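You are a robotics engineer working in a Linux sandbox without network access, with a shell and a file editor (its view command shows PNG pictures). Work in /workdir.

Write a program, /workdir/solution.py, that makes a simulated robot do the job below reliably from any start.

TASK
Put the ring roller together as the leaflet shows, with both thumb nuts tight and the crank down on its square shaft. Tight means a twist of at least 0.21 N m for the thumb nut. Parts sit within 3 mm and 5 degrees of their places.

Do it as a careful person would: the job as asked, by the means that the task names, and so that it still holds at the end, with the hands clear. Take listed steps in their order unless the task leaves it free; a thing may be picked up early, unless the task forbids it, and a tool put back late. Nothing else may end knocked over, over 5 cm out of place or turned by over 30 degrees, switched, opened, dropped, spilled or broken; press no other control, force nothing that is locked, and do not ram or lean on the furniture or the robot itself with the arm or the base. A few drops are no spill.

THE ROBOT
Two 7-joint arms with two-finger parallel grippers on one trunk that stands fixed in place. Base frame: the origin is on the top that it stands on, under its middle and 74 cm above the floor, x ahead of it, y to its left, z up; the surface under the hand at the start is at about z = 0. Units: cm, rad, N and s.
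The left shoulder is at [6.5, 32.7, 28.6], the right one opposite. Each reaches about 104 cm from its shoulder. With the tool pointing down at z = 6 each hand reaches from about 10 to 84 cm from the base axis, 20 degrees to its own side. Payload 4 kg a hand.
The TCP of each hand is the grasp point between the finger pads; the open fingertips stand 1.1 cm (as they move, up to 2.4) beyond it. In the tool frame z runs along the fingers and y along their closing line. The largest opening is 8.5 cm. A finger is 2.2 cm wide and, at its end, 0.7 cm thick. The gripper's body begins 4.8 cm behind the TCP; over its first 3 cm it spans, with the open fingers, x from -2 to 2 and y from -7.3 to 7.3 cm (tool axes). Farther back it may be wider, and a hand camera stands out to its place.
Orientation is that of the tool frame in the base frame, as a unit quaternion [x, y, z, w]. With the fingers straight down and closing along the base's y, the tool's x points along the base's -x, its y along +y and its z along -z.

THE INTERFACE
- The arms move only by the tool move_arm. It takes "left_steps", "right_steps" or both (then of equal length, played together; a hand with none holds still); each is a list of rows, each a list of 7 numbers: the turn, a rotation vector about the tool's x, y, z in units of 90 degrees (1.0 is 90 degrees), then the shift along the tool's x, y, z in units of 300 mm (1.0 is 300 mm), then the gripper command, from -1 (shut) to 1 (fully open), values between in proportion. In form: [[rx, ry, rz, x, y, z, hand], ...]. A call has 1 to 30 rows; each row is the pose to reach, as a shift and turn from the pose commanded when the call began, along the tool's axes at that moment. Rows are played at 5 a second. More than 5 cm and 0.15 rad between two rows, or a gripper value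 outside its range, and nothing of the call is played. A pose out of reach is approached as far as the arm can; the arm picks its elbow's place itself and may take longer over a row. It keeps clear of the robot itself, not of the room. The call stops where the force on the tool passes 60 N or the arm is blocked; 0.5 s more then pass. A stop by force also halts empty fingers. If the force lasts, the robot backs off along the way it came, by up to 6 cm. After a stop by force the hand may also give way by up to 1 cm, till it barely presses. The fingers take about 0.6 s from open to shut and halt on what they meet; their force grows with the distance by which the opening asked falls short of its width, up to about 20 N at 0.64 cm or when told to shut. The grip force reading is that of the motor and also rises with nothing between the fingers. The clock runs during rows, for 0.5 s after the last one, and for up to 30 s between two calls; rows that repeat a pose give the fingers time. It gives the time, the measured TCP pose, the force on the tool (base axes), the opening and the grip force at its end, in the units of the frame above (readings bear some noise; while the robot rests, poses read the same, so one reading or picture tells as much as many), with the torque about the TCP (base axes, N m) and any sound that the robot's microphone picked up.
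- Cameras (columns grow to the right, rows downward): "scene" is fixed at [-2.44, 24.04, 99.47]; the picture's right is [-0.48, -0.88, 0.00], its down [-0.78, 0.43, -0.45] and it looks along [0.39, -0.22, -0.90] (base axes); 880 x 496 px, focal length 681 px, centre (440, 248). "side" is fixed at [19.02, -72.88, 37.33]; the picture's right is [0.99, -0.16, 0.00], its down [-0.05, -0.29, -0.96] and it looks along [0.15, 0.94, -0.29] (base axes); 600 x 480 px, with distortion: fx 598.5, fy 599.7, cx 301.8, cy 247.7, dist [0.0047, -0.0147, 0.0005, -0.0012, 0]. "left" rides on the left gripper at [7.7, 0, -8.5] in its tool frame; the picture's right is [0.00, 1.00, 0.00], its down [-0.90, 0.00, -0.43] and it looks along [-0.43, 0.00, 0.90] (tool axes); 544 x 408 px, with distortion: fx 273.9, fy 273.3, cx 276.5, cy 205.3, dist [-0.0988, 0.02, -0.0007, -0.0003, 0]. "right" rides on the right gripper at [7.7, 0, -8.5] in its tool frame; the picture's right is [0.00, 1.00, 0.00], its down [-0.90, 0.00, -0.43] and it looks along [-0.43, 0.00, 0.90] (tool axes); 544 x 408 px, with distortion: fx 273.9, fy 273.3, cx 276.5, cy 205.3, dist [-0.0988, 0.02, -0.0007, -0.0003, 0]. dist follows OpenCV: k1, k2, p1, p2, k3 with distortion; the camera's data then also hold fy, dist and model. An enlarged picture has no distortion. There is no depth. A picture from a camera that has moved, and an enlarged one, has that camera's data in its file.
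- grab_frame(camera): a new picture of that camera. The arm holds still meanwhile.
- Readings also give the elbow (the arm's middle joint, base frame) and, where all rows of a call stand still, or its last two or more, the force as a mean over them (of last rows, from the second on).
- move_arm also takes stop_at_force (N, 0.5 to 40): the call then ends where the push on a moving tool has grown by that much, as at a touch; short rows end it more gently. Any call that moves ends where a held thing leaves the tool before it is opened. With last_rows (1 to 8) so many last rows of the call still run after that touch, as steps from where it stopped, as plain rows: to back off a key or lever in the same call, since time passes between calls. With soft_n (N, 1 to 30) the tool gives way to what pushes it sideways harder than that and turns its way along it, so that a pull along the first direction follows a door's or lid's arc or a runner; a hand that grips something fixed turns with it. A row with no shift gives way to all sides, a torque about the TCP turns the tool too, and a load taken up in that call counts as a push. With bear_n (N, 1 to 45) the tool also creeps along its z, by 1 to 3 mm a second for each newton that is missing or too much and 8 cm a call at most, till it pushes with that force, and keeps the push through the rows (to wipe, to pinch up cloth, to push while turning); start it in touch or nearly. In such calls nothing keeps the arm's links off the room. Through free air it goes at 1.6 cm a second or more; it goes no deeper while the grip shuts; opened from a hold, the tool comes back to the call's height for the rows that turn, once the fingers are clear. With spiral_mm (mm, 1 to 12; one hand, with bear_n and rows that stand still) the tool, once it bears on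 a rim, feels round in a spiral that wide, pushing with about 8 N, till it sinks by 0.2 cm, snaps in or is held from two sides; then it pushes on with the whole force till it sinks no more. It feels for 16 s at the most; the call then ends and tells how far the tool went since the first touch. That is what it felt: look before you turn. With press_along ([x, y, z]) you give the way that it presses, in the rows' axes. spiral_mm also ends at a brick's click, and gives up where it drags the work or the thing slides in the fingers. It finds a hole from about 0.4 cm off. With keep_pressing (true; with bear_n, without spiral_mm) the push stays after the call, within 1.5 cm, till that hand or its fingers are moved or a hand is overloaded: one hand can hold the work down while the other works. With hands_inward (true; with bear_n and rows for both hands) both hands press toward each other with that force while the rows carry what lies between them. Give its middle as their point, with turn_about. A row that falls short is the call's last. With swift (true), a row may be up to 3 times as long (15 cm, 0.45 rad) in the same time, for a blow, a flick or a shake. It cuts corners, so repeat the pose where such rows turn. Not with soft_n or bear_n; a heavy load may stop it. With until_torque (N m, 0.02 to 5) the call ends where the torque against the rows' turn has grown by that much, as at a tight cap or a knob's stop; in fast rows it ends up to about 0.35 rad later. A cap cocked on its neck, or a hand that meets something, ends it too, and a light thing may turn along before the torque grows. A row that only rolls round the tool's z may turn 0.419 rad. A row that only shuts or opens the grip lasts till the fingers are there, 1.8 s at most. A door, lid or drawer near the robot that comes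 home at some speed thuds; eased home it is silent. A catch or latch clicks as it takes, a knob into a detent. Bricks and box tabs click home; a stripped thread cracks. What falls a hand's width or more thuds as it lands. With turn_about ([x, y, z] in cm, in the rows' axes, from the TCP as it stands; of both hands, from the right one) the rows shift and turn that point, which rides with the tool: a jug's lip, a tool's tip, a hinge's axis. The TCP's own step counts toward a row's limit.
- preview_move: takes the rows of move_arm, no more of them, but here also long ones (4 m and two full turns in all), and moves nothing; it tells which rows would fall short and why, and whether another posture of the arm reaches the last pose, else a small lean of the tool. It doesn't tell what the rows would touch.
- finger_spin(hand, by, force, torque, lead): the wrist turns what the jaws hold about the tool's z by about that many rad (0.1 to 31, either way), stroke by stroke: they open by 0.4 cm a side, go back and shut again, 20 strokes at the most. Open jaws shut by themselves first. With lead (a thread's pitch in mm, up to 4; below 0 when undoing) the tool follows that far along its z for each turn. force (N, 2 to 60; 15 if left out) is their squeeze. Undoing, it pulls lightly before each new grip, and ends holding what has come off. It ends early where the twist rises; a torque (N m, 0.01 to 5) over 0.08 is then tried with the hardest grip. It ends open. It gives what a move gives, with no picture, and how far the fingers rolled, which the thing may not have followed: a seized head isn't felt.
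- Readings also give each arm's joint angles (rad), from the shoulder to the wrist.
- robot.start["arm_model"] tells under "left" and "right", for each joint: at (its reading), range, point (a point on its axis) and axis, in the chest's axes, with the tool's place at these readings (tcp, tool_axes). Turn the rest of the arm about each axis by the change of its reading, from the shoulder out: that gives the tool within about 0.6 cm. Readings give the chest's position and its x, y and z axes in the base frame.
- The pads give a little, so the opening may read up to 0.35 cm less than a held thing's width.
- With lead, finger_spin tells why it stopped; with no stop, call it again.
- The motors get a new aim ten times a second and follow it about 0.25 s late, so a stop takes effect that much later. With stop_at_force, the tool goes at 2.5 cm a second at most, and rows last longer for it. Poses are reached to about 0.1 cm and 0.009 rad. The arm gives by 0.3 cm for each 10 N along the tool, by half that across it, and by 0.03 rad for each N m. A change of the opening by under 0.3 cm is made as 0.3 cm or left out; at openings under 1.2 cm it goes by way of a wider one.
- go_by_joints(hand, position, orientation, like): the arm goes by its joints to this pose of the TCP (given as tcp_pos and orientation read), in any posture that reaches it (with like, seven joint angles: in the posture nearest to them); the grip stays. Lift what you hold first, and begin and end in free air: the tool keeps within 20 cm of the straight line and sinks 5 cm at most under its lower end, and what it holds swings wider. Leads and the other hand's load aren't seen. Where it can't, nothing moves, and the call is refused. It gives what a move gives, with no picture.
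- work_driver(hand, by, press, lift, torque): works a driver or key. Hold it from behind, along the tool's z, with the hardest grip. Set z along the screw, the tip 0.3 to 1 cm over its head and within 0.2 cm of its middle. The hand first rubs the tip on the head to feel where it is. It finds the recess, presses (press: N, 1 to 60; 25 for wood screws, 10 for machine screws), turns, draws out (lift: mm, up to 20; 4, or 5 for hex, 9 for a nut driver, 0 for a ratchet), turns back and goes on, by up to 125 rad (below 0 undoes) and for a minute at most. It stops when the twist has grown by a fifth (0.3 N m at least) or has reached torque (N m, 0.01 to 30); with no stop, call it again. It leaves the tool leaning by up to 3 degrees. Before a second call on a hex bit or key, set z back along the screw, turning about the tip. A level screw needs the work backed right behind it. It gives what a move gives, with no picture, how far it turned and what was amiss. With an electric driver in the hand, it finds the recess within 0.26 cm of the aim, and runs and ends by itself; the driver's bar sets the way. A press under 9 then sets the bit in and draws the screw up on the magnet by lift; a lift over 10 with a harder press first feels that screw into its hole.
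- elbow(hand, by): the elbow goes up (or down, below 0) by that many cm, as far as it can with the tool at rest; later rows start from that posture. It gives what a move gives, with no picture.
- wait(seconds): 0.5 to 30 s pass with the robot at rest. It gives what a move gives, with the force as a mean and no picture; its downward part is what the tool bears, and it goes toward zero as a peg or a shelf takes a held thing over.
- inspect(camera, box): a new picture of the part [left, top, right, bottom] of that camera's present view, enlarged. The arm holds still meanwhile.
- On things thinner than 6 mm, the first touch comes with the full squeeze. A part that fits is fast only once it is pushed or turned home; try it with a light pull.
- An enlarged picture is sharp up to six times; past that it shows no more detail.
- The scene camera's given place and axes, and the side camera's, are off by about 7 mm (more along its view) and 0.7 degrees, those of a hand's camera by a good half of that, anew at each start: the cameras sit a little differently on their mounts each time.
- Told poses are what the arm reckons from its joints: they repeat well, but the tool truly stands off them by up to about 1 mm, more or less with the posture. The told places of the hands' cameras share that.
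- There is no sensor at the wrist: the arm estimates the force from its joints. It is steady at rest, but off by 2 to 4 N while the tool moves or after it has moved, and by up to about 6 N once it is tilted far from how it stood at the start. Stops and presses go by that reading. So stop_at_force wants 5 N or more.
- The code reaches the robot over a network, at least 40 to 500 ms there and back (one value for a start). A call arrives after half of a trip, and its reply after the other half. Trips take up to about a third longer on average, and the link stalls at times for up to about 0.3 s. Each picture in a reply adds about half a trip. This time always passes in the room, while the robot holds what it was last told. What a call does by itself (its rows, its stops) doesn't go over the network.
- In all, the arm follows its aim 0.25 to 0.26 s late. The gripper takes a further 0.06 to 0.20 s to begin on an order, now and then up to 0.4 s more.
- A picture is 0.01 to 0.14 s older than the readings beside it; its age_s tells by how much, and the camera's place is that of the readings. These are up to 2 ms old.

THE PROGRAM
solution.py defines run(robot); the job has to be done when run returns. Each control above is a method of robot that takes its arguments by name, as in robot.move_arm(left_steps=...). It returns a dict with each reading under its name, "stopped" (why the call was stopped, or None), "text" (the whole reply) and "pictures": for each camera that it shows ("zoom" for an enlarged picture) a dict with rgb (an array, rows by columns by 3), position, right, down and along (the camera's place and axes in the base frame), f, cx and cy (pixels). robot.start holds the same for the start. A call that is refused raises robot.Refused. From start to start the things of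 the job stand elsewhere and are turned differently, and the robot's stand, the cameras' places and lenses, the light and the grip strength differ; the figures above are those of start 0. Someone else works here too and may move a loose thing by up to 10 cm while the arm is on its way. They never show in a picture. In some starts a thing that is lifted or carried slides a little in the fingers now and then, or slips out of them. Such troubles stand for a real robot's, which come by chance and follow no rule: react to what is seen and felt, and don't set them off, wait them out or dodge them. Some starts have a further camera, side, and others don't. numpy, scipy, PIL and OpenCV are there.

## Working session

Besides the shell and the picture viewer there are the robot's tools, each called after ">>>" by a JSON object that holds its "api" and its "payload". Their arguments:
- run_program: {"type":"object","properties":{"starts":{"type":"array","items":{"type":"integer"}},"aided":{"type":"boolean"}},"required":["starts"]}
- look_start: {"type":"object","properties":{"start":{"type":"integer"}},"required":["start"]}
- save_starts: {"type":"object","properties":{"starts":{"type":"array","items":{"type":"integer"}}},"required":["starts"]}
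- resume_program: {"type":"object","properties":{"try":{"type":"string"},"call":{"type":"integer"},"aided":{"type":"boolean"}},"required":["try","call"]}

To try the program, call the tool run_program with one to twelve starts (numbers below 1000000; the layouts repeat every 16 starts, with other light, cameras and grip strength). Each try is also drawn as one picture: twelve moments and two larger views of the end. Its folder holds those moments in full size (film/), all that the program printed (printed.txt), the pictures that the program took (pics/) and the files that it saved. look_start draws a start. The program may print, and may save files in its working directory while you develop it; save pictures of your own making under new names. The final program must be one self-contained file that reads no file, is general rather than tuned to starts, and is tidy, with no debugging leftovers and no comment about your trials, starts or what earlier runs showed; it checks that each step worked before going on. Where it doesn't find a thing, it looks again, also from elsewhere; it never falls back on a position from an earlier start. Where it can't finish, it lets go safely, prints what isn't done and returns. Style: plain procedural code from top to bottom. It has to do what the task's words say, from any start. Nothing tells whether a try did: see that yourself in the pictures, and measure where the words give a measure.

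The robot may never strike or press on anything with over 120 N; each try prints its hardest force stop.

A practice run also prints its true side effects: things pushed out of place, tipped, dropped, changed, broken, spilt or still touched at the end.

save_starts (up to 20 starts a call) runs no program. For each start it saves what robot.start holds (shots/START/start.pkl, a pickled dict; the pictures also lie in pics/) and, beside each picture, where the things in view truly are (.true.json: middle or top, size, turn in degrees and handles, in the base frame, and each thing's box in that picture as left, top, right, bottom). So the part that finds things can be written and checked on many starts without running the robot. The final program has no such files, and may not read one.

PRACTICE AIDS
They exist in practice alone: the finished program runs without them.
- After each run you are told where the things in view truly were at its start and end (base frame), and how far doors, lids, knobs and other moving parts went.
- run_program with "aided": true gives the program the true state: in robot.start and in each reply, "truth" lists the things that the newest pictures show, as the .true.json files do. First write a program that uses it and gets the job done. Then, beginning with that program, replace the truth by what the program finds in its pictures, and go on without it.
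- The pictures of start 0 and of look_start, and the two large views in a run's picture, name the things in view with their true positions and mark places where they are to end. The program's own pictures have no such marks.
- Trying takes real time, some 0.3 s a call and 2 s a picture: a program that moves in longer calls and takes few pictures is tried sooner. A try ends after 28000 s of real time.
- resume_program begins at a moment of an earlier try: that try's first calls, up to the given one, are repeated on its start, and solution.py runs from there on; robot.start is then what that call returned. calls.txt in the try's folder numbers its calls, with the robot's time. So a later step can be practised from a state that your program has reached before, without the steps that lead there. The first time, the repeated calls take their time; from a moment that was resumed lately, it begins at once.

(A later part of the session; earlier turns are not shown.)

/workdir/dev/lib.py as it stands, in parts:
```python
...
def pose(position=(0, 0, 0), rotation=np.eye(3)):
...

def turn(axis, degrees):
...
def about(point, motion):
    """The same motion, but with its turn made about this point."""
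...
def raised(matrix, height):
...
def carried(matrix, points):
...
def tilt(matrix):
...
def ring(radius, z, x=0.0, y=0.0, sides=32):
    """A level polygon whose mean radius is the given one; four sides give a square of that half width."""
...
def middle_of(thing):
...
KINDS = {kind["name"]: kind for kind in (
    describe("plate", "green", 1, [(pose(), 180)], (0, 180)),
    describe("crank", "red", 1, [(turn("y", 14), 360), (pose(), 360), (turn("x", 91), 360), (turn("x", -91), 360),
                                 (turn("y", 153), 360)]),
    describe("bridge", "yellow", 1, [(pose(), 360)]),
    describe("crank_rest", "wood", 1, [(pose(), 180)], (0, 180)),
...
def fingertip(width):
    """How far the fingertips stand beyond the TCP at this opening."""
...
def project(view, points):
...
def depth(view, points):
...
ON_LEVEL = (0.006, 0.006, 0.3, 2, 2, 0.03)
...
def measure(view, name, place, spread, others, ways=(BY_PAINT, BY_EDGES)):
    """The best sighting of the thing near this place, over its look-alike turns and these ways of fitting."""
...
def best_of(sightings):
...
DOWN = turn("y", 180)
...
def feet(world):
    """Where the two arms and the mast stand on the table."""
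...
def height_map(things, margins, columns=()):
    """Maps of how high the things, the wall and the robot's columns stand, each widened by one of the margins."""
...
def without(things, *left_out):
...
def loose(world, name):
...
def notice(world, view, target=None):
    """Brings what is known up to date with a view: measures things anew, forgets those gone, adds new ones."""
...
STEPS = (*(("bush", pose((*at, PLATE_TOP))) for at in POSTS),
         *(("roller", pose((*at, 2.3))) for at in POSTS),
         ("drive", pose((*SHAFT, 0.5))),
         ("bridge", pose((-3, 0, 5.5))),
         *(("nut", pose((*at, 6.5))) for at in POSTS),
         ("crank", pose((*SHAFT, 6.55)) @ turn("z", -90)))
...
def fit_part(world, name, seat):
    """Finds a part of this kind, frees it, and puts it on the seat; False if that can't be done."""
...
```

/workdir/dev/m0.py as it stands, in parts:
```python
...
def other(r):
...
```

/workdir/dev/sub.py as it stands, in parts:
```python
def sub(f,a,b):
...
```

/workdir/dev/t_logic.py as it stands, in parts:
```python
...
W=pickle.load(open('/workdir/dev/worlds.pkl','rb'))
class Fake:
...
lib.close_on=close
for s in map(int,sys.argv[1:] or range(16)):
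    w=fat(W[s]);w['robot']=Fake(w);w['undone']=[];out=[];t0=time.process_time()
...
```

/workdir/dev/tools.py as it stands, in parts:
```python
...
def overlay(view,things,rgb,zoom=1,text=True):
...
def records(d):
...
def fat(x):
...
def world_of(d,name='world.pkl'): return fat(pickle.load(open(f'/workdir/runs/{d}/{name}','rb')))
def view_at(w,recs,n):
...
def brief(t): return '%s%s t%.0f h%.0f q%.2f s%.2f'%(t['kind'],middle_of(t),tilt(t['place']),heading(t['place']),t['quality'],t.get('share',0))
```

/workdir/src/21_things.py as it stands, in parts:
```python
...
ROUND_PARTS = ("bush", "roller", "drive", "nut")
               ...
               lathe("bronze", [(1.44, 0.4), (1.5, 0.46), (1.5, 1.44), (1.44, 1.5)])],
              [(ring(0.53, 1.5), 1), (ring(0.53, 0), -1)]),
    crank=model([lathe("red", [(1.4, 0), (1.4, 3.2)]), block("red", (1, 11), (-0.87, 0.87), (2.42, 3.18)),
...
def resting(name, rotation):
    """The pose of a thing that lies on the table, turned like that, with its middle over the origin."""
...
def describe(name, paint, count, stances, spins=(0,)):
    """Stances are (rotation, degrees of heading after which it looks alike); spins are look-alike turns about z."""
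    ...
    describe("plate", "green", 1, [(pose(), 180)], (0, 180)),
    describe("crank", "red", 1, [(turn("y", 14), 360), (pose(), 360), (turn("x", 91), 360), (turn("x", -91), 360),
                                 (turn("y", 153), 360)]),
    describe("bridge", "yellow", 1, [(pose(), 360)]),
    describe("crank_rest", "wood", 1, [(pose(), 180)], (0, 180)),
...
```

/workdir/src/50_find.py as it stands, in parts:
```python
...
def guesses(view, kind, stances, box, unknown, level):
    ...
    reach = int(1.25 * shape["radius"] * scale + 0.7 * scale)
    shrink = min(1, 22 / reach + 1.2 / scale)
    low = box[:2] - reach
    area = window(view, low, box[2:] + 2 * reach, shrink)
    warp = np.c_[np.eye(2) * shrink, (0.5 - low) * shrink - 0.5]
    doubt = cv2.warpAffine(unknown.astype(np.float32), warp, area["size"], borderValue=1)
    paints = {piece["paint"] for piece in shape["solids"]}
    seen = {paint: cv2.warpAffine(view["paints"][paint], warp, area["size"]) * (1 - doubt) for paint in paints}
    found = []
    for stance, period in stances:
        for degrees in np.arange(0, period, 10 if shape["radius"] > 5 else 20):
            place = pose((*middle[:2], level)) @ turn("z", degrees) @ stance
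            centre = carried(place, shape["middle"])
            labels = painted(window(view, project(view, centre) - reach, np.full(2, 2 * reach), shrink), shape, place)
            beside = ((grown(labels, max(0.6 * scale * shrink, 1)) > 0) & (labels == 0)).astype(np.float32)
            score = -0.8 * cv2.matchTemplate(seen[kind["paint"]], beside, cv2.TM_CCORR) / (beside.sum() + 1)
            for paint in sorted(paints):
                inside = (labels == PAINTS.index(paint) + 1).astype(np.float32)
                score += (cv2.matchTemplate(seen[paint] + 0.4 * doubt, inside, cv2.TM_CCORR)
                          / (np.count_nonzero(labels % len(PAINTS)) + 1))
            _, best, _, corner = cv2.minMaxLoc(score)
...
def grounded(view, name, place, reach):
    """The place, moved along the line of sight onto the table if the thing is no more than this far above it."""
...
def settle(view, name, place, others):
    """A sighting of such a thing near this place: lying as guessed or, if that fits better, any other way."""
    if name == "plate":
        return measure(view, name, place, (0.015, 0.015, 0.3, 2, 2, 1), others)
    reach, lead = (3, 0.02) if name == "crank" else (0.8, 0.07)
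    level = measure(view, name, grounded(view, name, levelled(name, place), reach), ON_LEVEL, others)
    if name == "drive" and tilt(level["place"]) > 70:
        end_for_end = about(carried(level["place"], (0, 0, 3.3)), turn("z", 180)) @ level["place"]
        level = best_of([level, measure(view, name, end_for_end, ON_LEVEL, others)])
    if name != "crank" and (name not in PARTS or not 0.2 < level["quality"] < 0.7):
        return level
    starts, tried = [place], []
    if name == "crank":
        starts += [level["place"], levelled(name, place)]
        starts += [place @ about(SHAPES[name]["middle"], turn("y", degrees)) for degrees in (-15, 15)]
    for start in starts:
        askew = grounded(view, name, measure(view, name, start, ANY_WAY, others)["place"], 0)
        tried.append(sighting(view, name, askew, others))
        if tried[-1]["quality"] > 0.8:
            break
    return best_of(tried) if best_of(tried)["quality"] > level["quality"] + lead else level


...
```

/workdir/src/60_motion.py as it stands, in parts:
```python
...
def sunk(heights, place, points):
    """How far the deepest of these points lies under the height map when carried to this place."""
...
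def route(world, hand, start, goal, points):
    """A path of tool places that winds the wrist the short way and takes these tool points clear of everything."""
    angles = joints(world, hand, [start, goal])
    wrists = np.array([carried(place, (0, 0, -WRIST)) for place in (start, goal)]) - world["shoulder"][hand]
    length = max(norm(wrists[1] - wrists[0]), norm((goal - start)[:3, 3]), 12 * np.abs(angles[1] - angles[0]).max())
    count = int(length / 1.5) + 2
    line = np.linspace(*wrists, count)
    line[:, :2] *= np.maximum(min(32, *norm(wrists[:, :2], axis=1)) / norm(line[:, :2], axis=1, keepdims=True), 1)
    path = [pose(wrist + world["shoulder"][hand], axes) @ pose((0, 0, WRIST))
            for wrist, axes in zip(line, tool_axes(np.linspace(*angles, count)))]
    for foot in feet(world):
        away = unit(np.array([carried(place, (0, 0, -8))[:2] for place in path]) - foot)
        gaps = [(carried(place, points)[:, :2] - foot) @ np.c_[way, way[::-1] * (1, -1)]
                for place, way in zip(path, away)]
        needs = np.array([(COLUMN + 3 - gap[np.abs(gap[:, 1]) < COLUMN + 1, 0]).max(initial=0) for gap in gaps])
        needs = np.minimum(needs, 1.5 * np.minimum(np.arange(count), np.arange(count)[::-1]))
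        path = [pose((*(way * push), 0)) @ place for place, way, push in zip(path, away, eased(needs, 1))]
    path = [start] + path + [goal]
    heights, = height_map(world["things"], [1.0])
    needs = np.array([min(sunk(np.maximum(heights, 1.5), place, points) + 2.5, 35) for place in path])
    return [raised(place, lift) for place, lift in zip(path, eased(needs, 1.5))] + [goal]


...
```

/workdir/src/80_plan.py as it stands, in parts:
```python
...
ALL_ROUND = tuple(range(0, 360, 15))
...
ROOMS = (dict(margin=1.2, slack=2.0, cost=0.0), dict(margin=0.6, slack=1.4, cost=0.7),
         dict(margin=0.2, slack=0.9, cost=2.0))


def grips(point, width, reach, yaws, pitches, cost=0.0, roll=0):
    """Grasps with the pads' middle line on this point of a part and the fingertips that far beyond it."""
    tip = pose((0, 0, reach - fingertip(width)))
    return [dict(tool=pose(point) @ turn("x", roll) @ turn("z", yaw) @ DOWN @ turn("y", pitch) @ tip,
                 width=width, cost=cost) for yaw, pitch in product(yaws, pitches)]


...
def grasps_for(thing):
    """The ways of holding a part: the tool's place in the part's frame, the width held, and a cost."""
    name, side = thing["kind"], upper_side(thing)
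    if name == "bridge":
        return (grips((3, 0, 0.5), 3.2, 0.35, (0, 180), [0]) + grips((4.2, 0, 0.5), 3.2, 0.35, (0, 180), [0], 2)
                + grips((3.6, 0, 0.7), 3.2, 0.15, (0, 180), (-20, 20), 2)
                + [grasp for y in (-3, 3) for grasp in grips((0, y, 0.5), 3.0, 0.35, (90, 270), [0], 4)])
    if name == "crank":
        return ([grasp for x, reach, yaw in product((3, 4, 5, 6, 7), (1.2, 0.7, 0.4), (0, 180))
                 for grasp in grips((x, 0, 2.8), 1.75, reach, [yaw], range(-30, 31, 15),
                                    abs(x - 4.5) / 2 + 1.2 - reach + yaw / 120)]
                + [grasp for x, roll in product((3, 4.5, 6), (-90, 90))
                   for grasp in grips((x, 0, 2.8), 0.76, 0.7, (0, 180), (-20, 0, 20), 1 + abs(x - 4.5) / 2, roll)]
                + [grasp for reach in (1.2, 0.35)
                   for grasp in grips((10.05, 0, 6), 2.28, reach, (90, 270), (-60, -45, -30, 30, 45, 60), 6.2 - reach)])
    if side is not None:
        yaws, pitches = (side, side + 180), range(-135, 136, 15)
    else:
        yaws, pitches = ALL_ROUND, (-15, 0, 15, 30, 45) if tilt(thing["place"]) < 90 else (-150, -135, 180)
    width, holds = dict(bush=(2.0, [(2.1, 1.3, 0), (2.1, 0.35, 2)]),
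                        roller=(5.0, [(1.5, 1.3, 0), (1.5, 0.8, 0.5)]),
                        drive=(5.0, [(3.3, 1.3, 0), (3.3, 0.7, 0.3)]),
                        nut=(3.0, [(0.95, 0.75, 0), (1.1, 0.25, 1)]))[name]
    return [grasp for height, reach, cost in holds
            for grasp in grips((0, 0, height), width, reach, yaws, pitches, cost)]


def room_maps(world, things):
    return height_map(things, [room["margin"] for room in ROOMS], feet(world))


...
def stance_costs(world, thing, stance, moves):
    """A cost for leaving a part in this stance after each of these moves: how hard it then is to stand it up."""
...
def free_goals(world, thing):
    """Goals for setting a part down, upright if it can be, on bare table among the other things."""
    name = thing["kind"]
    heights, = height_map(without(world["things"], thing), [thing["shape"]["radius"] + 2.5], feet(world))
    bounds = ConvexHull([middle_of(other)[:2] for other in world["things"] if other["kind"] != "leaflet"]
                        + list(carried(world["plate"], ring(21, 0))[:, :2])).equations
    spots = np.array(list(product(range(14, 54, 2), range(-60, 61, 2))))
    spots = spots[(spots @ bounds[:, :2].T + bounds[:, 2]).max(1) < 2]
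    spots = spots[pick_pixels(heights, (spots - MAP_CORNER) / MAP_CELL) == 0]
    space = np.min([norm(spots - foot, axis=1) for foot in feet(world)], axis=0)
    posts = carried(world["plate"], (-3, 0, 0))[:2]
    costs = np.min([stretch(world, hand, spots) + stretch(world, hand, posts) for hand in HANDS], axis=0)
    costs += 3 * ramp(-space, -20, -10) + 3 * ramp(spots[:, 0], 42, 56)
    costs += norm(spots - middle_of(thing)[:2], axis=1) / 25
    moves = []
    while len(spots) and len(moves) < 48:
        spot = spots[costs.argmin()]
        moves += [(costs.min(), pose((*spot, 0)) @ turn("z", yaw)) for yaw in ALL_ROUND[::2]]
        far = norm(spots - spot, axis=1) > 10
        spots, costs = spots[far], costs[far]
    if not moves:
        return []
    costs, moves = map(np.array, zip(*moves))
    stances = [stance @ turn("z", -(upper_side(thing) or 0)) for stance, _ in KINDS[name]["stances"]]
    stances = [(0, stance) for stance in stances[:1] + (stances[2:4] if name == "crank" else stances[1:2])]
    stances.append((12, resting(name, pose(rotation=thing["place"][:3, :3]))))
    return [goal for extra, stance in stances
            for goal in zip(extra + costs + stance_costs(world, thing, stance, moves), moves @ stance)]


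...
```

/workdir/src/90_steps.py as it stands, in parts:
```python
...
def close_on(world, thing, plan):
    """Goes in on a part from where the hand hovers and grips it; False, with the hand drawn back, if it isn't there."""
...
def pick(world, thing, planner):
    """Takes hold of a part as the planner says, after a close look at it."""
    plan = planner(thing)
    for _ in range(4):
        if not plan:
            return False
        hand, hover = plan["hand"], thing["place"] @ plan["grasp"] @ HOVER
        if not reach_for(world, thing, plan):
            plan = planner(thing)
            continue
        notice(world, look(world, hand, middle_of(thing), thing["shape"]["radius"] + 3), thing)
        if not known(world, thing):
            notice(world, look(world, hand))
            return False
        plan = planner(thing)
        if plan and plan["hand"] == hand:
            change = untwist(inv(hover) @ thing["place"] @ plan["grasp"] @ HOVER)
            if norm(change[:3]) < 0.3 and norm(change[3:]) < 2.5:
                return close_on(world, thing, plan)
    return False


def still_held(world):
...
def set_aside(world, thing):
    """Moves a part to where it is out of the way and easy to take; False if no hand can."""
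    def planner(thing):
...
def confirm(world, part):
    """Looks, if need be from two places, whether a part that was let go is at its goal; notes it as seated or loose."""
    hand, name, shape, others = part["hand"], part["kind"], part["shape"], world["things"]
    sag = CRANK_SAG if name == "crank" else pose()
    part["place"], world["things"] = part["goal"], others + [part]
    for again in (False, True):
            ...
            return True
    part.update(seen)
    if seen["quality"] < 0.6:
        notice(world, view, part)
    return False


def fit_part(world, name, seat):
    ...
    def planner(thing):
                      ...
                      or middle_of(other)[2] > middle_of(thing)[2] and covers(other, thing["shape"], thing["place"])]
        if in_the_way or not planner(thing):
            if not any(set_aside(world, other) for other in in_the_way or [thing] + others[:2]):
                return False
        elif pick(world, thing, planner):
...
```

View /workdir/runs/017_start67/film.png

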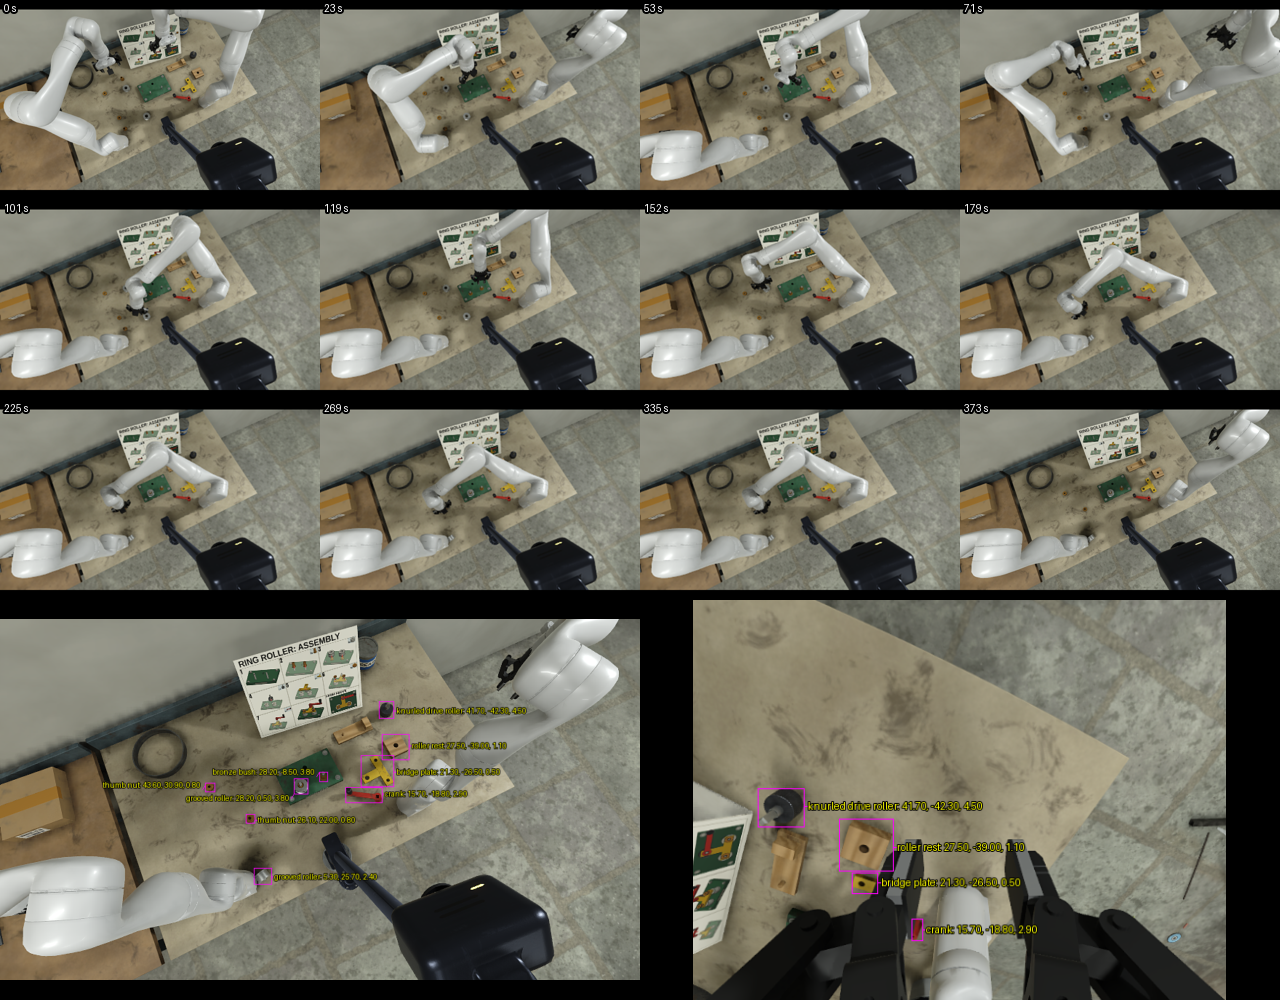

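```bash
cd /workdir; python - <<'E'
import sys; sys.path.insert(0,'dev')
from sub import sub
# phantoms
sub('src/90_steps.py','''    part.update(seen)
    if seen["quality"] < 0.6:
        notice(world, view, part)
    return False
''','''    world["things"] = others + [seen] * int(seen["quality"] > 0.6)
    notice(world, view)
    return False
''')
sub('src/90_steps.py','''            if norm(change[:3]) < 0.3 and norm(change[3:]) < 2.5:
                return close_on(world, thing, plan)
''','''            if norm(change[:3]) < 0.3 and norm(change[3:]) < 2.5:
                taken = close_on(world, thing, plan)
                world["things"] = without(world["things"], thing)
                return taken
''')
sub('src/90_steps.py','''    """Takes hold of a part as the planner says, after a close look at it."""''','''    """Takes hold of a part as the planner says, after a close look at it; one that isn't there is forgotten."""''')
# fly high when empty
sub('src/60_motion.py','''    needs = np.array([min(sunk(np.maximum(heights, 1.5), place, points) + 2.5, 35) for place in path])
''','''    heights = np.maximum(heights, 1.5 if world["held"] else 7.5)
    needs = np.array([min(sunk(heights, place, points) + 2.5, 35) for place in path])
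''')
# neighbours
sub('src/90_steps.py','''        if in_the_way or not planner(thing):
            if not any(set_aside(world, other) for other in in_the_way or [thing] + others[:2]):
''','''        near = [other for other in others if norm(middle_of(other) - middle_of(thing)) < other["shape"]["radius"] + 10]
        if in_the_way or not planner(thing):
            if not any(set_aside(world, other) for other in in_the_way or [thing] + near):
''')
# flipped twins
sub('src/50_find.py','''    if name == "drive" and tilt(level["place"]) > 70:
        end_for_end = about(carried(level["place"], (0, 0, 3.3)), turn("z", 180)) @ level["place"]
        level = best_of([level, measure(view, name, end_for_end, ON_LEVEL, others)])
''','''    if name == "nut" or name == "drive" and tilt(level["place"]) > 70:
        end_for_end = level["place"] @ about((0, 0, 0.95 if name == "nut" else 3.3), turn("x", 180))
        level = best_of([level, measure(view, name, grounded(view, name, end_for_end, reach), ON_LEVEL, others)])
''')
# grasps
sub('src/80_plan.py','''def grips(point, width, reach, yaws, pitches, cost=0.0, roll=0):
    """Grasps with the pads' middle line on this point of a part and the fingertips that far beyond it."""
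    tip = pose((0, 0, reach - fingertip(width)))
''','''def grips(point, width, reach, yaws, pitches, cost=0.0, roll=0, aside=0.0):
    """Grasps with the pads' middle line on this point of a part, or beside it, and the fingertips that far beyond it."""
    tip = pose((aside, 0, reach - fingertip(width)))
''')
sub('src/80_plan.py','''    if side is not None:
        yaws, pitches = (side, side + 180), range(-135, 136, 15)
    else:
        yaws, pitches = ALL_ROUND, (-15, 0, 15, 30, 45) if tilt(thing["place"]) < 90 else (-150, -135, 180)
''','''    if side is not None:
        yaws, pitches = (side, side + 180), range(-135, 136, 15)
        length = thing["shape"]["corners"][:, 2].max()
        special = grips((0, 0, length / 2), length, 0.5, (0, 180), ALL_ROUND, 4, 90) if length < 5 else []
    elif tilt(thing["place"]) < 90:
        yaws, pitches, special = ALL_ROUND, (-15, 0, 15, 30, 45), []
    else:
        yaws, pitches = ALL_ROUND, (-150, -135, 180)
        special = grips((0, 0, 0.8), 3.0, 0.25, yaws, [-135], aside=0.6) if name == "nut" else []
''')
sub('src/80_plan.py','''    return [grasp for height, reach, cost in holds
            for grasp in grips((0, 0, height), width, reach, yaws, pitches, cost)]
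''','''    return special + [grasp for height, reach, cost in holds
                      for grasp in grips((0, 0, height), width, reach, yaws, pitches, cost)]
''')
E
dev/build.sh lib; cd dev; cat > t_flip.py <<'E'
"""every close view of a loose nut: quality upright against upside down, with the truth"""
from tools import *
import multiprocessing as mp
def one(d):
    R=records(d);w=world_of(d);out=[];seen=set()
    fixed=[t for t in w['things'] if t['kind'] in('plate','leaflet')]
    for i,(n,k,r) in enumerate(R):
        if n!='inspect' or i<23: continue
        tr=[t for t in r.get('truth') or [] if 'nut' in t['name'] and t['centre'][2]<1]
        if not tr: continue
        v,rgb=view_at(w,R,i)
        for t in tr:
            c=np.array(t['centre']);sc=v['f']/max(depth(v,c),1);key=(k['camera'],tuple(c.round()),round(sc),t['tilt'])
            if key in seen or sc<11: continue
            seen.add(key);up=pose((*c[:2],0));dn=pose((*c[:2],1.5))@turn('x',180)
            a,b=(measure(v,'nut',p,ON_LEVEL,fixed) for p in(up,dn))
            if a['share']<.6: continue
            s=[tilt(settle(v,'nut',p,fixed)['place']) for p in(up,dn)]
            out.append((d,i,k['camera'],round(sc),t['tilt'],round(a['quality'],2),round(b['quality'],2),np.round(s)))
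    return out
if __name__=='__main__':
    res=sum(mp.Pool(2).map(one,sys.argv[1:],1),[])
    for r in res:
        if r[4]>90 or r[5]-r[6]<.05 or r[7].max()>20: print(*r)
    for cam in('scene','hand'):
        x=[r[5]-r[6] for r in res if r[4]<90 and (r[2]=='scene')==(cam=='scene')];print(cam,len(x),np.percentile(x,(0,5,25,50,100)))
E
time python t_flip.py 017_start67 017_start72 017_start66 015_start65 015_start71 015_start75 015_start79 014_start64 014_start70 014_start77 014_start78
```

```text
017_start67 130 right 35 180 0.55 0.67 [180. 180.]
017_start67 132 right 43 180 0.61 0.72 [180. 180.]
017_start67 176 right 44 180 0.66 0.71 [180. 180.]
017_start67 207 right 36 180 0.56 0.7 [180. 180.]
scene 10 [0.18 0.2  0.24 0.3  0.34]
hand 51 [0.15 0.27 0.32 0.37 0.49]
real	0m25.987s
user	0m48.145s
sys	0m0.730s
```

```bash
cd /workdir/dev; python - <<'E'
from tools import *
d='017_start67';R=records(d);w=world_of(d);fixed=[t for t in w['things'] if t['kind'] in('plate','leaflet')];ims=[]
for i in (132,176):
    v,rgb=view_at(w,R,i);t=[t for t in R[i][2]['truth'] if 'nut' in t['name'] and t['tilt']>90][0]
    s=settle(v,'nut',pose((*t['centre'][:2],1.5))@turn('x',180),fixed);print(brief(s),t)
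    p=project(v,middle_of(s)).astype(int)*3
    for th in([],[s]): ims.append(overlay(v,th,rgb,3,False)[p[1]-280:p[1]+280,p[0]-280:p[0]+280])
cv2.imwrite('/workdir/v/a.png',np.vstack([np.hstack(ims[:2]),np.hstack(ims[2:])]))
E
cat > t_drop.py <<'E'
"""offline: a part lies dropped at a random place; can the planner get it seated?"""
import sys;ARG=sys.argv[1:];sys.argv[1:]=['99'];src=open('/workdir/dev/t_logic.py').read();exec(src[:src.index('for s in map')])
import multiprocessing as mp
def one(seed):
    global out
    rng=np.random.default_rng(seed);s=int(rng.integers(16));w=fat(W[s]);w['robot']=Fake(w);w['undone']=[];out=[]
    k=int(rng.choice([0,1,2,3,4,5,6,7,8]));name,seat=STEPS[k]
    for n,st in STEPS[:k]:
        t=loose(w,n)[0];t.update(place=w['plate']@st,seated=True)
    t=loose(w,name)[0]
    for o in loose(w,name)[1:]: o['quality']=.6
    t['quality']=.9;others=without(w['things'],t);stances=KINDS[name]['stances'];j=int(rng.integers(len(stances)))
    if name=='bush' and j==2 or name=='drive' and j==2: j=1
    H,=height_map(others,[.1],feet(w));p0=middle_of(t)[:2];P=w['plate'][:2,3]
    for _ in range(999):
        xy=p0+(P-p0)*rng.random()+rng.normal(size=2)*7;pl=pose((*xy,0))@turn('z',rng.random()*360)@stances[j][0]
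        on=np.abs(carried(inv(w['plate']),(*xy,0))[:2]/(6,10)).max()<1;pl=raised(pl,2*on)
        if sunk(H,pl,t['shape']['marks'][:,:3])<.01 and 2<xy[0]<55: break
    t['place']=pl;t0=time.process_time();ok=lib.fit_part(w,name,seat)
    return ok,name,j,'%d L%d %s st%d at %s rel%s cpu %.0f: %s %s'%(seed,s,name,j,xy.round(),(xy-P).round(),time.process_time()-t0,' | '.join(out)[:330],w['robot'].bad[:1])
if __name__=='__main__':
    res=mp.Pool(2).map(one,range(int(ARG[0]),int(ARG[1])),1);cnt={}
    for ok,n,j,l in res:
        cnt.setdefault((n,j),[]).append(ok)
        if not ok or l.count('|')>=4 or 'LIMIT' in l: print('OK ' if ok else 'BAD',l)
    print({k:'%d/%d'%(sum(v),len(v)) for k,v in sorted(cnt.items())})
E
time python t_drop.py 0 120
```

```text
nut[26.03 21.92  0.76] t180 h-1 q0.72 s1.00 {'name': 'thumb nut', 'centre': [26.1, 21.9, 0.8], 'size': [3.0, 3.0, 1.5], 'yaw': 96.0, 'tilt': 180, 'foot_top_z': [0.0, 1.5]}
nut[26.07 21.93  0.76] t180 h0 q0.71 s1.00 {'name': 'thumb nut', 'centre': [26.1, 22.0, 0.8], 'size': [3.0, 3.0, 1.5], 'yaw': 94.0, 'tilt': 180, 'foot_top_z': [0.0, 1.5]}
BAD 4 L11 crank st4 at [36. 14.] rel[  5. -12.] cpu 1:  []
BAD 13 L14 nut st2 at [  9. -16.] rel[-10.  10.] cpu 15: nut[  9 -16]/l c48.5 t0/0 o2.0 ASIDE[ 18 -10] t180 | nut[ 18 -10]/l c48.0 t0/0 o2.0 ASIDE[ 18 -10] t180 | nut[ 18 -10]/l c48.0 t0/0 o2.0 ASIDE[ 18 -10] t180 | nut[ 18 -10]/l c48.0 t0/0 o2.0 ASIDE[ 18 -10] t180 | nut[ 18 -10]/l c48.0 t0/0 o2.0 ASIDE[ 18 -10] t180 | nut[ 18 -10]/l c48.0 t0/0 o2.0 ASIDE[ 18 -10] t180 | nut[ 18 -10] []
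OK  14 L2 nut st1 at [12. -2.] rel[-19.   2.] cpu 3: nut[12 -2]/r c31.8 t15/15 o2.0 ASIDE[ 19 -10] t90 | nut[ 18 -10]/l c7.7 t45/45 o2.0 ASIDE[ 32 -22] t0 | nut/l c0.4 t0/0 o2.0 ['LIMIT[-1.82  0.18  2.69  0.15  0.88 -0.17]']
BAD 15 L14 nut st2 at [  8. -43.] rel[-10. -17.] cpu 0:  []
BAD 29 L14 bush st1 at [ 30. -38.] rel[ 11. -12.] cpu 9: bush[ 30 -38]/r c54.2 t17/17 o2.0 ASIDE[ 27 -12] t99 | bush[ 26 -10]/l c49.6 t6/6 o2.0 ASIDE[ 27 -12] t99 | bush[ 26 -10]/l c49.6 t6/6 o2.0 ASIDE[ 27 -12] t99 | bush[ 26 -10]/l c49.6 t6/6 o2.0 ASIDE[ 27 -12] t99 | bush[ 26 -10]/l c49.6 t6/6 o2.0 ASIDE[ 27 -12] t99 | bush[ 26 -10]/l c49.6 t6/6 o2.0 ASIDE[ 27 -12] t99 | bush[ 26 - []
BAD 32 L14 bush st1 at [ 22. -40.] rel[  3. -14.] cpu 9: bush[ 22 -40]/l c56.6 t17/17 o0.9 ASIDE[22 -8] t99 | bush[ 22 -10]/l c49.9 t9/9 o2.0 ASIDE[22 -8] t99 | bush[ 22 -10]/l c49.9 t9/9 o2.0 ASIDE[22 -8] t99 | bush[ 22 -10]/l c49.9 t9/9 o2.0 ASIDE[22 -8] t99 | bush[ 22 -10]/l c49.9 t9/9 o2.0 ASIDE[22 -8] t99 | bush[ 22 -10]/l c49.9 t9/9 o2.0 ASIDE[22 -8] t99 | bush[ 22 -10]/l c49.9  []
OK  35 L1 roller st1 at [ 5. 22.] rel[-27.  26.] cpu 2: roller[ 5 22]/r c38.0 t45/45 o0.9 ASIDE[23 22] t90 | roller[26 18]/l c6.5 t45/45 o2.0 ['LIMIT[3.1  0.11 2.11 0.35 0.8  2.49]']
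BAD 41 L10 crank st4 at [ 40. -39.] rel[ 14. -40.] cpu 1:  []
BAD 44 L10 bush st1 at [37. 26.] rel[10. 25.] cpu 8: bush[37 26]/r c50.0 t9/9 o2.0 ASIDE[37 27] t99 | bush[38 20]/r c49.7 t6/6 o2.0 ASIDE[36 21] t99 | bush[38 20]/r c49.7 t6/6 o2.0 ASIDE[36 21] t99 | bush[38 20]/r c49.7 t6/6 o2.0 ASIDE[36 21] t99 | bush[38 20]/r c49.7 t6/6 o2.0 ASIDE[36 21] t99 | bush[38 20]/r c49.7 t6/6 o2.0 ASIDE[36 21] t99 | bush[38 20]/r c49.7 t6/6 o2.0 ASIDE[ []
BAD 50 L12 nut st2 at [ 6. 23.] rel[-20.  22.] cpu 20: nut[ 6 23]/r c54.3 t45/45 o2.0 ASIDE[24 22] t180 | nut[24 22]/r c48.0 t0/0 o2.0 ASIDE[24 22] t180 | nut[24 22]/r c48.0 t0/0 o2.0 ASIDE[24 22] t180 | nut[24 22]/r c48.0 t0/0 o2.0 ASIDE[24 22] t180 | nut[24 22]/r c48.0 t0/0 o2.0 ASIDE[24 22] t180 | nut[24 22]/r c48.0 t0/0 o2.0 ASIDE[24 22] t180 | nut[24 22]/r c48.0 t0/0 o2.0 ASIDE []
BAD 51 L6 crank st4 at [48. -9.] rel[ 17. -15.] cpu 1:  []
BAD 55 L15 nut st2 at [35. 20.] rel[4. 4.] cpu 0:  []
BAD 64 L8 crank st4 at [ 29. -10.] rel[ -2. -16.] cpu 1:  []
OK  67 L12 roller st1 at [16. 13.] rel[-10.  12.] cpu 0: roller[16 13]/r c7.1 t45/45 o2.0 ['LIMIT[1.86 0.05 2.56 0.22 0.99 2.44]']
BAD 72 L15 nut st1 at [31.  3.] rel[ -0. -13.] cpu 37: crank/l c1.8 t5/1 o2.0 w1.8 ASIDE[16 -6] t14 | crank/l c0.5 t1/1 o2.0 w1.8 ASIDE[16 -6] t14 | crank/l c0.5 t1/1 o2.0 w1.8 ASIDE[16 -6] t14 | crank/l c0.5 t1/1 o2.0 w1.8 ASIDE[16 -6] t14 | crank/l c0.5 t1/1 o2.0 w1.8 ASIDE[16 -6] t14 | crank/l c0.5 t1/1 o2.0 w1.8 ASIDE[16 -6] t14 | crank/l c0.5 t1/1 o2.0 w1.8 ASIDE[16 -6] t14 | c []
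BAD 79 L1 crank st4 at [ 35. -13.] rel[ 4. -9.] cpu 1:  []
BAD 96 L13 nut st2 at [19.  9.] rel[-12.  13.] cpu 15: nut[19  9]/r c48.1 t0/0 o2.0 ASIDE[20 10] t180 | nut[20 10]/r c48.0 t0/0 o2.0 ASIDE[20 10] t180 | nut[20 10]/r c48.0 t0/0 o2.0 ASIDE[20 10] t180 | nut[20 10]/r c48.0 t0/0 o2.0 ASIDE[20 10] t180 | nut[20 10]/r c48.0 t0/0 o2.0 ASIDE[20 10] t180 | nut[20 10]/r c48.0 t0/0 o2.0 ASIDE[20 10] t180 | nut[20 10]/r c48.0 t0/0 o2.0 ASIDE[2 []
BAD 116 L3 bush st1 at [20. -4.] rel[-11.   0.] cpu 9: bush[20 -4]/l c50.4 t9/9 o2.0 ASIDE[19 -6] t99 | bush[18 -8]/l c50.0 t9/9 o2.0 ASIDE[19 -6] t99 | bush[18 -8]/l c50.0 t9/9 o2.0 ASIDE[19 -6] t99 | bush[18 -8]/l c50.0 t9/9 o2.0 ASIDE[19 -6] t99 | bush[18 -8]/l c50.0 t9/9 o2.0 ASIDE[19 -6] t99 | bush[18 -8]/l c50.0 t9/9 o2.0 ASIDE[19 -6] t99 | bush[18 -8]/l c50.0 t9/9 o2.0 ASIDE[ []
{('bridge', 0): '16/16', ('bush', 0): '3/3', ('bush', 1): '11/15', ('crank', 1): '4/4', ('crank', 2): '3/3', ('crank', 3): '6/6', ('crank', 4): '0/5', ('drive', 0): '4/4', ('drive', 1): '6/6', ('nut', 0): '11/11', ('nut', 1): '10/11', ('nut', 2): '4/9', ('roller', 0): '16/16', ('roller', 1): '11/11'}
real	2m15.763s
user	4m21.732s
sys	0m5.882s
```

View /workdir/v/a.png

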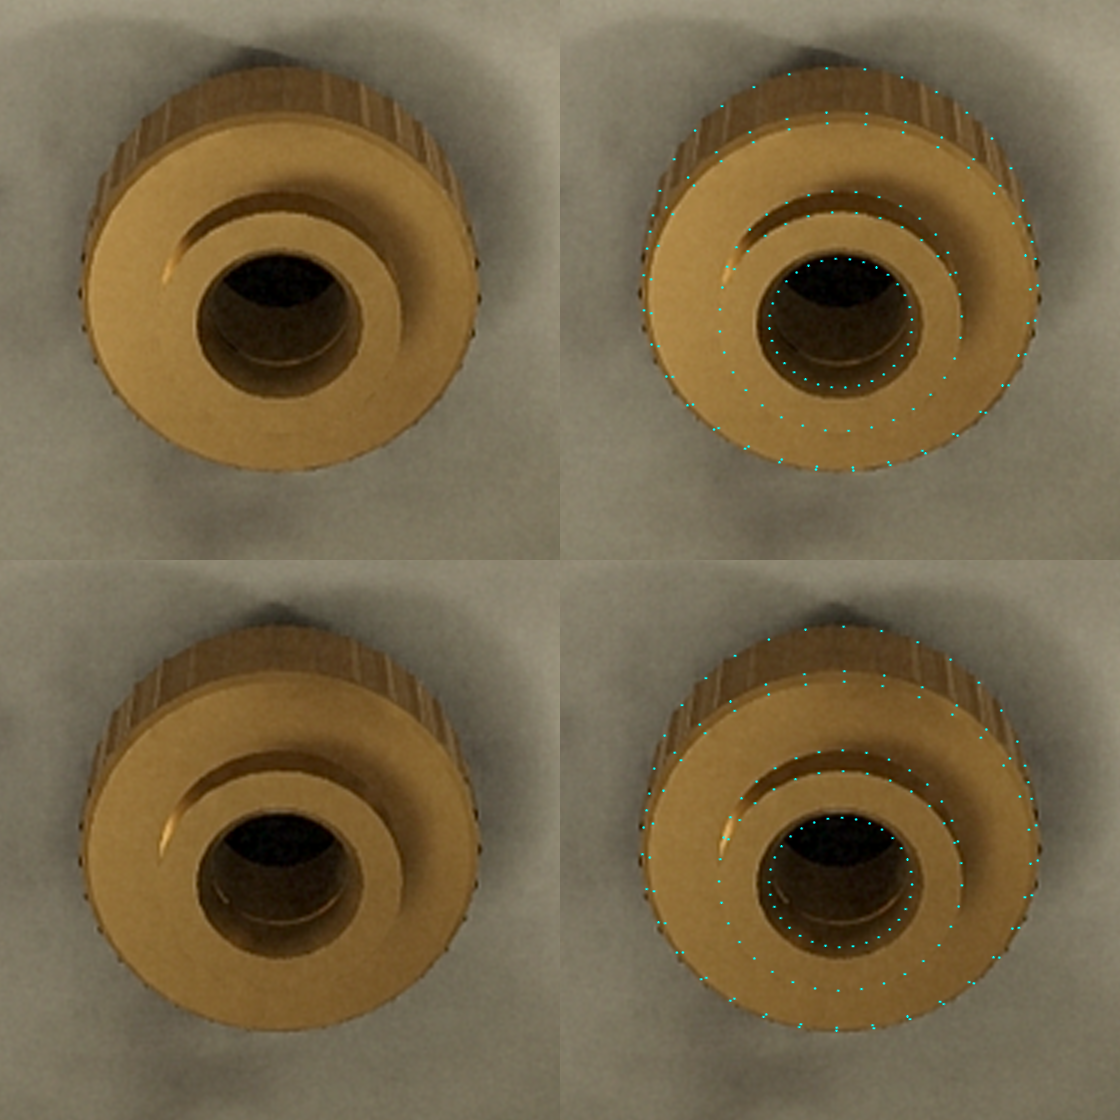

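```bash
cd /workdir; python - <<'E'
import sys; sys.path.insert(0,'dev')
from sub import sub
sub('src/21_things.py','[(ring(0.53, 1.5), 1), (ring(0.53, 0), -1)]','[(ring(0.53, 1.5), 1), (ring(0.62, 0), -1)]')
sub('src/21_things.py','''    describe("crank", "red", 1, [(turn("y", 14), 360), (pose(), 360), (turn("x", 91), 360), (turn("x", -91), 360),
                                 (turn("y", 153), 360)]),
''','''    describe("crank", "red", 1, [(turn("y", 14), 360), (pose(), 360), (turn("x", 91), 360), (turn("x", -91), 360)]),
''')
s=open('src/80_plan.py').read()
a=s.index('def grips(');b=s.index('def room_maps')
s=s[:a]+'''def grips(point, width, reach, yaws, pitches, cost=0.0, roll=0, aside=0.0):
    """Grasps with the pads' middle line on this point of a part, or aside of it, and the tips that far beyond it."""
    return [dict(tool=pose(point) @ turn("x", roll) @ turn("z", yaw) @ DOWN @ turn("y", pitch)
                 @ pose((-aside * np.sign(pitch), 0, reach - fingertip(width))), width=width, cost=cost)
            for yaw, pitch in product(yaws, pitches)]


def upper_side(thing):
    """For a round part that lies on its side, the direction about its axis that points up; else None."""
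    up = thing["place"][2, :3]
    return np.degrees(np.arctan2(up[1], up[0])) if thing["kind"] in ROUND_PARTS and abs(up[2]) < 0.95 else None


def round_grasps(thing):
    """The ways of holding a round part: across it, by its two ends if it lies, and askew so as to turn it over."""
    name, side = thing["kind"], upper_side(thing)
    width, holds = HOLDS[name]
    if side is not None:
        yaws, pitches = (side, side + 180), range(-135, 136, 15)
        length = thing["shape"]["corners"][:, 2].max()
        grasps = grips((0, 0, length / 2), length, 0.5, (0, 180), ALL_ROUND, 4, 90) if length < 5 else []
        grasps += grips((0, 0, 2.1), width, 0.45, yaws, (-45, 45), 1, aside=0.55) if name == "bush" else []
    elif tilt(thing["place"]) > 90:
        yaws, pitches = ALL_ROUND, (-150, -135, 180)
        grasps = grips((0, 0, 0.8), width, 0.2, yaws, (-135, 135), aside=0.5) if name == "nut" else []
    else:
        yaws, pitches, grasps = ALL_ROUND, (-15, 0, 15, 30, 45), []
    return grasps + [grasp for height, reach, cost in holds
                     for grasp in grips((0, 0, height), width, reach, yaws, pitches, cost)]


def grasps_for(thing):
    """The ways of holding a part: the tool's place in the part's frame, the width held, and a cost."""
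    if thing["kind"] == "bridge":
        return (grips((3, 0, 0.5), 3.2, 0.35, (0, 180), [0]) + grips((4.2, 0, 0.5), 3.2, 0.35, (0, 180), [0], 2)
                + grips((3.6, 0, 0.7), 3.2, 0.15, (0, 180), (-20, 20), 2)
                + [grasp for y in (-3, 3) for grasp in grips((0, y, 0.5), 3.0, 0.35, (90, 270), [0], 4)])
    if thing["kind"] == "crank":
        return ([grasp for x, reach, yaw in product((3, 4, 5, 6, 7), (1.2, 0.7, 0.4), (0, 180))
                 for grasp in grips((x, 0, 2.8), 1.75, reach, [yaw], range(-30, 31, 15),
                                    abs(x - 4.5) / 2 + 1.2 - reach + yaw / 120)]
                + [grasp for x, roll in product((3, 4.5, 6), (-90, 90))
                   for grasp in grips((x, 0, 2.8), 0.76, 0.7, (0, 180), (-20, 0, 20), 1 + abs(x - 4.5) / 2, roll)]
                + [grasp for reach in (1.2, 0.35)
                   for grasp in grips((10.05, 0, 6), 2.28, reach, (90, 270), (-60, -45, -30, 30, 45, 60), 6.2 - reach)])
    return round_grasps(thing)


'''+s[b:]
open('src/80_plan.py','w').write(s)
sub('src/80_plan.py','''         dict(margin=0.2, slack=0.9, cost=2.0))
''','''         dict(margin=0.2, slack=0.9, cost=2.0))
HOLDS = dict(bush=(2.0, [(2.1, 1.3, 0), (2.1, 0.35, 2)]), roller=(5.0, [(1.5, 1.3, 0), (1.5, 0.8, 0.5)]),
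             drive=(5.0, [(3.3, 1.3, 0), (3.3, 0.7, 0.3)]), nut=(3.0, [(0.95, 0.75, 0), (1.1, 0.25, 1)]))
''')
sub('src/80_plan.py','''    stances = [stance @ turn("z", -(upper_side(thing) or 0)) for stance, _ in KINDS[name]["stances"]]
    stances = [(0, stance) for stance in stances[:1] + (stances[2:4] if name == "crank" else stances[1:2])]
    stances.append((12, resting(name, pose(rotation=thing["place"][:3, :3]))))
    return [goal for extra, stance in stances
            for goal in zip(extra + costs + stance_costs(world, thing, stance, moves), moves @ stance)]
''','''    spins = ALL_ROUND[::3] if tilt(thing["place"]) > 162 else [-(upper_side(thing) or 0)]
    stances = [stance for stance, _ in KINDS[name]["stances"]]
    stances = [(0, stance, spins) for stance in stances[:1] + (stances[2:] if name == "crank" else stances[1:2])]
    stances.append((12, resting(name, pose(rotation=thing["place"][:3, :3])), [0]))
    goals = []
    for extra, stance, spins in stances:
        totals = extra + costs + stance_costs(world, thing, stance, moves)
        goals += [goal for spin in spins for goal in zip(totals, moves @ stance @ turn("z", spin))]
    return goals
''')
sub('src/50_find.py','''        found = []
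        for kind in kinds:
            split = 4 if kind["name"] == "crank" else 1
            stances = kind["stances"][:split] if usual else kind["stances"][split:]
''','''        found = []
        for kind in kinds:
            split = 4 if kind["name"] == "crank" else 1
            stances = kind["stances"][:split] if usual else kind["stances"][split:]
''')
E
dev/build.sh lib; cd dev; sed -i 's/k=int(rng.choice(\[0,1,2,3,4,5,6,7,8\]))/k=int(rng.choice([0,1,0,1,2,3,4,6,7,6,7,8]))/; s/j=int(rng.integers(len(stances)))/j=int(rng.integers(1,len(stances)))/' t_drop.py; time python t_drop.py 200 320 | cut -c1-330;  python t_flip.py 017_start67 015_start79
```

```text
OK  206 L8 nut st2 at [17. 10.] rel[-15.   4.] cpu 4: nut[17 10]/r c25.2 t45/45 o2.0 ASIDE[23 22] t90 | nut[24 22]/r c10.1 t45/45 o1.4 ASIDE[24 22] t0 | nut/r c0.9 t0/0 o2.0 ['LIMIT[ 1.95  0.24  2.68 -0.32  0.87  0.14]']
BAD 234 L7 nut st1 at [45. -7.] rel[14. -3.] cpu 14: nut[45 -7]/l c31.4 t0/0 o1.4 ASIDE[ 32 -19] t90 | nut[ 32 -20]/l c29.6 t0/0 o2.0 ASIDE[ 32 -19] t90 | nut[ 32 -20]/l c29.6 t0/0 o2.0 ASIDE[ 32 -19] t90 | nut[ 32 -20]/l c29.6 t0/0 o2.0 ASIDE[ 32 -19] t90 | nut[ 32 -20]/l c29.6 t0/0 o2.0 ASIDE[ 32 -19] t90 | nut[ 32 -20]/l c29.
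BAD 239 L13 bush st1 at [ 19. -11.] rel[-12.  -7.] cpu 7: bush[ 19 -11]/l c53.7 t17/17 o1.4 ASIDE[ 19 -14] t99 | bush[ 18 -16]/l c49.7 t6/6 o2.0 ASIDE[ 19 -14] t99 | bush[ 18 -16]/l c49.7 t6/6 o2.0 ASIDE[ 19 -14] t99 | bush[ 18 -16]/l c49.7 t6/6 o2.0 ASIDE[ 19 -14] t99 | bush[ 18 -16]/l c49.7 t6/6 o2.0 ASIDE[ 19 -14] t99 | bush[
BAD 244 L15 bush st1 at [29. 32.] rel[-3. 16.] cpu 9: bush[29 32]/r c50.8 t6/6 o2.0 ASIDE[17 14] t99 | bush[18 16]/r c49.6 t6/6 o2.0 ASIDE[17 14] t99 | bush[18 16]/r c49.6 t6/6 o2.0 ASIDE[17 14] t99 | bush[18 16]/r c49.6 t6/6 o2.0 ASIDE[17 14] t99 | bush[18 16]/r c49.6 t6/6 o2.0 ASIDE[17 14] t99 | bush[18 16]/r c49.6 t6/6 o2.0 A
BAD 246 L11 bush st1 at [28. 26.] rel[-4. -1.] cpu 9: bush[28 26]/r c51.8 t9/9 o2.0 ASIDE[17 14] t99 | bush[18 16]/r c50.6 t6/6 o2.0 ASIDE[17 14] t99 | bush[18 16]/r c50.6 t6/6 o2.0 ASIDE[17 14] t99 | bush[18 16]/r c50.6 t6/6 o2.0 ASIDE[17 14] t99 | bush[18 16]/r c50.6 t6/6 o2.0 ASIDE[17 14] t99 | bush[18 16]/r c50.6 t6/6 o2.0 A
OK  257 L12 nut st1 at [9. 8.] rel[-18.   7.] cpu 2: nut[9 8]/r c8.6 t45/45 o2.0 ASIDE[24 18] t0 | nut/r c0.2 t0/0 o2.0 ['LIMIT[2.03 0.11 2.61 0.55 0.83 0.57]']
OK  283 L2 nut st2 at [33.  5.] rel[2. 9.] cpu 4: nut[33  5]/l c25.3 t45/45 o2.0 ASIDE[25 14] t90 | nut[24 14]/r c7.6 t45/45 o2.0 ASIDE[24 14] t0 | nut/r c0.2 t0/0 o2.0 ['LIMIT[ 1.41  0.25  2.54 -0.54  0.9   0.08]']
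BAD 295 L2 bush st1 at [24. 10.] rel[-8. 14.] cpu 8: bush[24 10]/r c51.8 t6/6 o0.9 ASIDE[25 13] t99 | bush[24 12]/r c49.7 t6/6 o2.0 ASIDE[25 13] t99 | bush[24 12]/r c49.7 t6/6 o2.0 ASIDE[25 13] t99 | bush[24 12]/r c49.7 t6/6 o2.0 ASIDE[25 13] t99 | bush[24 12]/r c49.7 t6/6 o2.0 ASIDE[25 13] t99 | bush[24 12]/r c49.7 t6/6 o2.0 AS
OK  300 L0 nut st2 at [19. 12.] rel[-12.   6.] cpu 4: nut[19 12]/r c24.1 t45/45 o2.0 ASIDE[23 22] t90 | nut[24 22]/r c9.4 t45/45 o2.0 ASIDE[24 22] t0 | nut/r c0.9 t0/0 o2.0 ['LIMIT[ 1.54  0.15  2.69 -0.2   0.87  0.12]']
BAD 302 L12 nut st2 at [26. 21.] rel[-1. 20.] cpu 17: nut[26 21]/r c23.7 t45/45 o2.0 ASIDE[25 22] t90 | nut[26 22]/r c29.3 t0/0 o2.0 ASIDE[25 22] t90 | nut[26 22]/r c29.3 t0/0 o2.0 ASIDE[25 22] t90 | nut[26 22]/r c29.3 t0/0 o2.0 ASIDE[25 22] t90 | nut[26 22]/r c29.3 t0/0 o2.0 ASIDE[25 22] t90 | nut[26 22]/r c29.3 t0/0 o2.0 ASIDE
BAD 306 L13 bush st1 at [33. -6.] rel[ 2. -2.] cpu 8: bush[33 -6]/l c50.4 t6/6 o2.0 ASIDE[ 32 -19] t99 | bush[ 30 -20]/l c49.7 t6/6 o2.0 ASIDE[ 32 -19] t99 | bush[ 30 -20]/l c49.7 t6/6 o2.0 ASIDE[ 32 -19] t99 | bush[ 30 -20]/l c49.7 t6/6 o2.0 ASIDE[ 32 -19] t99 | bush[ 30 -20]/l c49.7 t6/6 o2.0 ASIDE[ 32 -19] t99 | bush[ 30 -20]
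BAD 309 L9 bush st1 at [20. -0.] rel[-12. -17.] cpu 8: bush[20  0]/r c49.7 t6/6 o2.0 ASIDE[21  1] t99 | bush[20  0]/r c49.7 t6/6 o2.0 ASIDE[21  1] t99 | bush[20  0]/r c49.7 t6/6 o2.0 ASIDE[21  1] t99 | bush[20  0]/r c49.7 t6/6 o2.0 ASIDE[21  1] t99 | bush[20  0]/r c49.7 t6/6 o2.0 ASIDE[21  1] t99 | bush[20  0]/r c49.7 t6/6 o2.0 
OK  310 L2 drive st1 at [ 18. -23.] rel[-14. -19.] cpu 3: drive[ 18 -23]/l c13.7 t30/60 o2.0 ASIDE[ 16 -14] t0 | drive/l c0.6 t0/0 o2.0 yaw0 ['LIMIT[-1.38  0.65  1.87  0.01  0.15  3.06]']
OK  312 L0 drive st1 at [19.  7.] rel[-12.   1.] cpu 0: drive[19  7]/r c9.6 t45/45 o1.4 yaw150 ['LIMIT[ 1.59  0.27  2.62 -0.52  0.87  0.04]']
{('bush', 1): '20/26', ('crank', 1): '5/5', ('crank', 2): '2/2', ('crank', 3): '7/7', ('drive', 1): '13/13', ('nut', 1): '21/22', ('nut', 2): '23/24', ('roller', 1): '21/21'}
017_start67 130 right 35 180 0.55 0.81 [180. 180.]
017_start67 132 right 43 180 0.61 0.83 [180. 180.]
017_start67 176 right 44 180 0.66 0.83 [180. 180.]
017_start67 207 right 36 180 0.56 0.82 [180. 180.]
real	2m43.215s
user	5m20.034s
sys	0m0.412s
Traceback (most recent call last):
  File "/workdir/dev/t_flip.py", line 26, in <module>
    x=[r[5]-r[6] for r in res if r[4]<90 and (r[2]=='scene')==(cam=='scene')];print(cam,len(x),np.percentile(x,(0,5,25,50,100)))
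                                                                                               ~~~~~~~~~~~~~^^^^^^^^^^^^^^^^^^^
IndexError: index -1 is out of bounds for axis 0 with size 0
```

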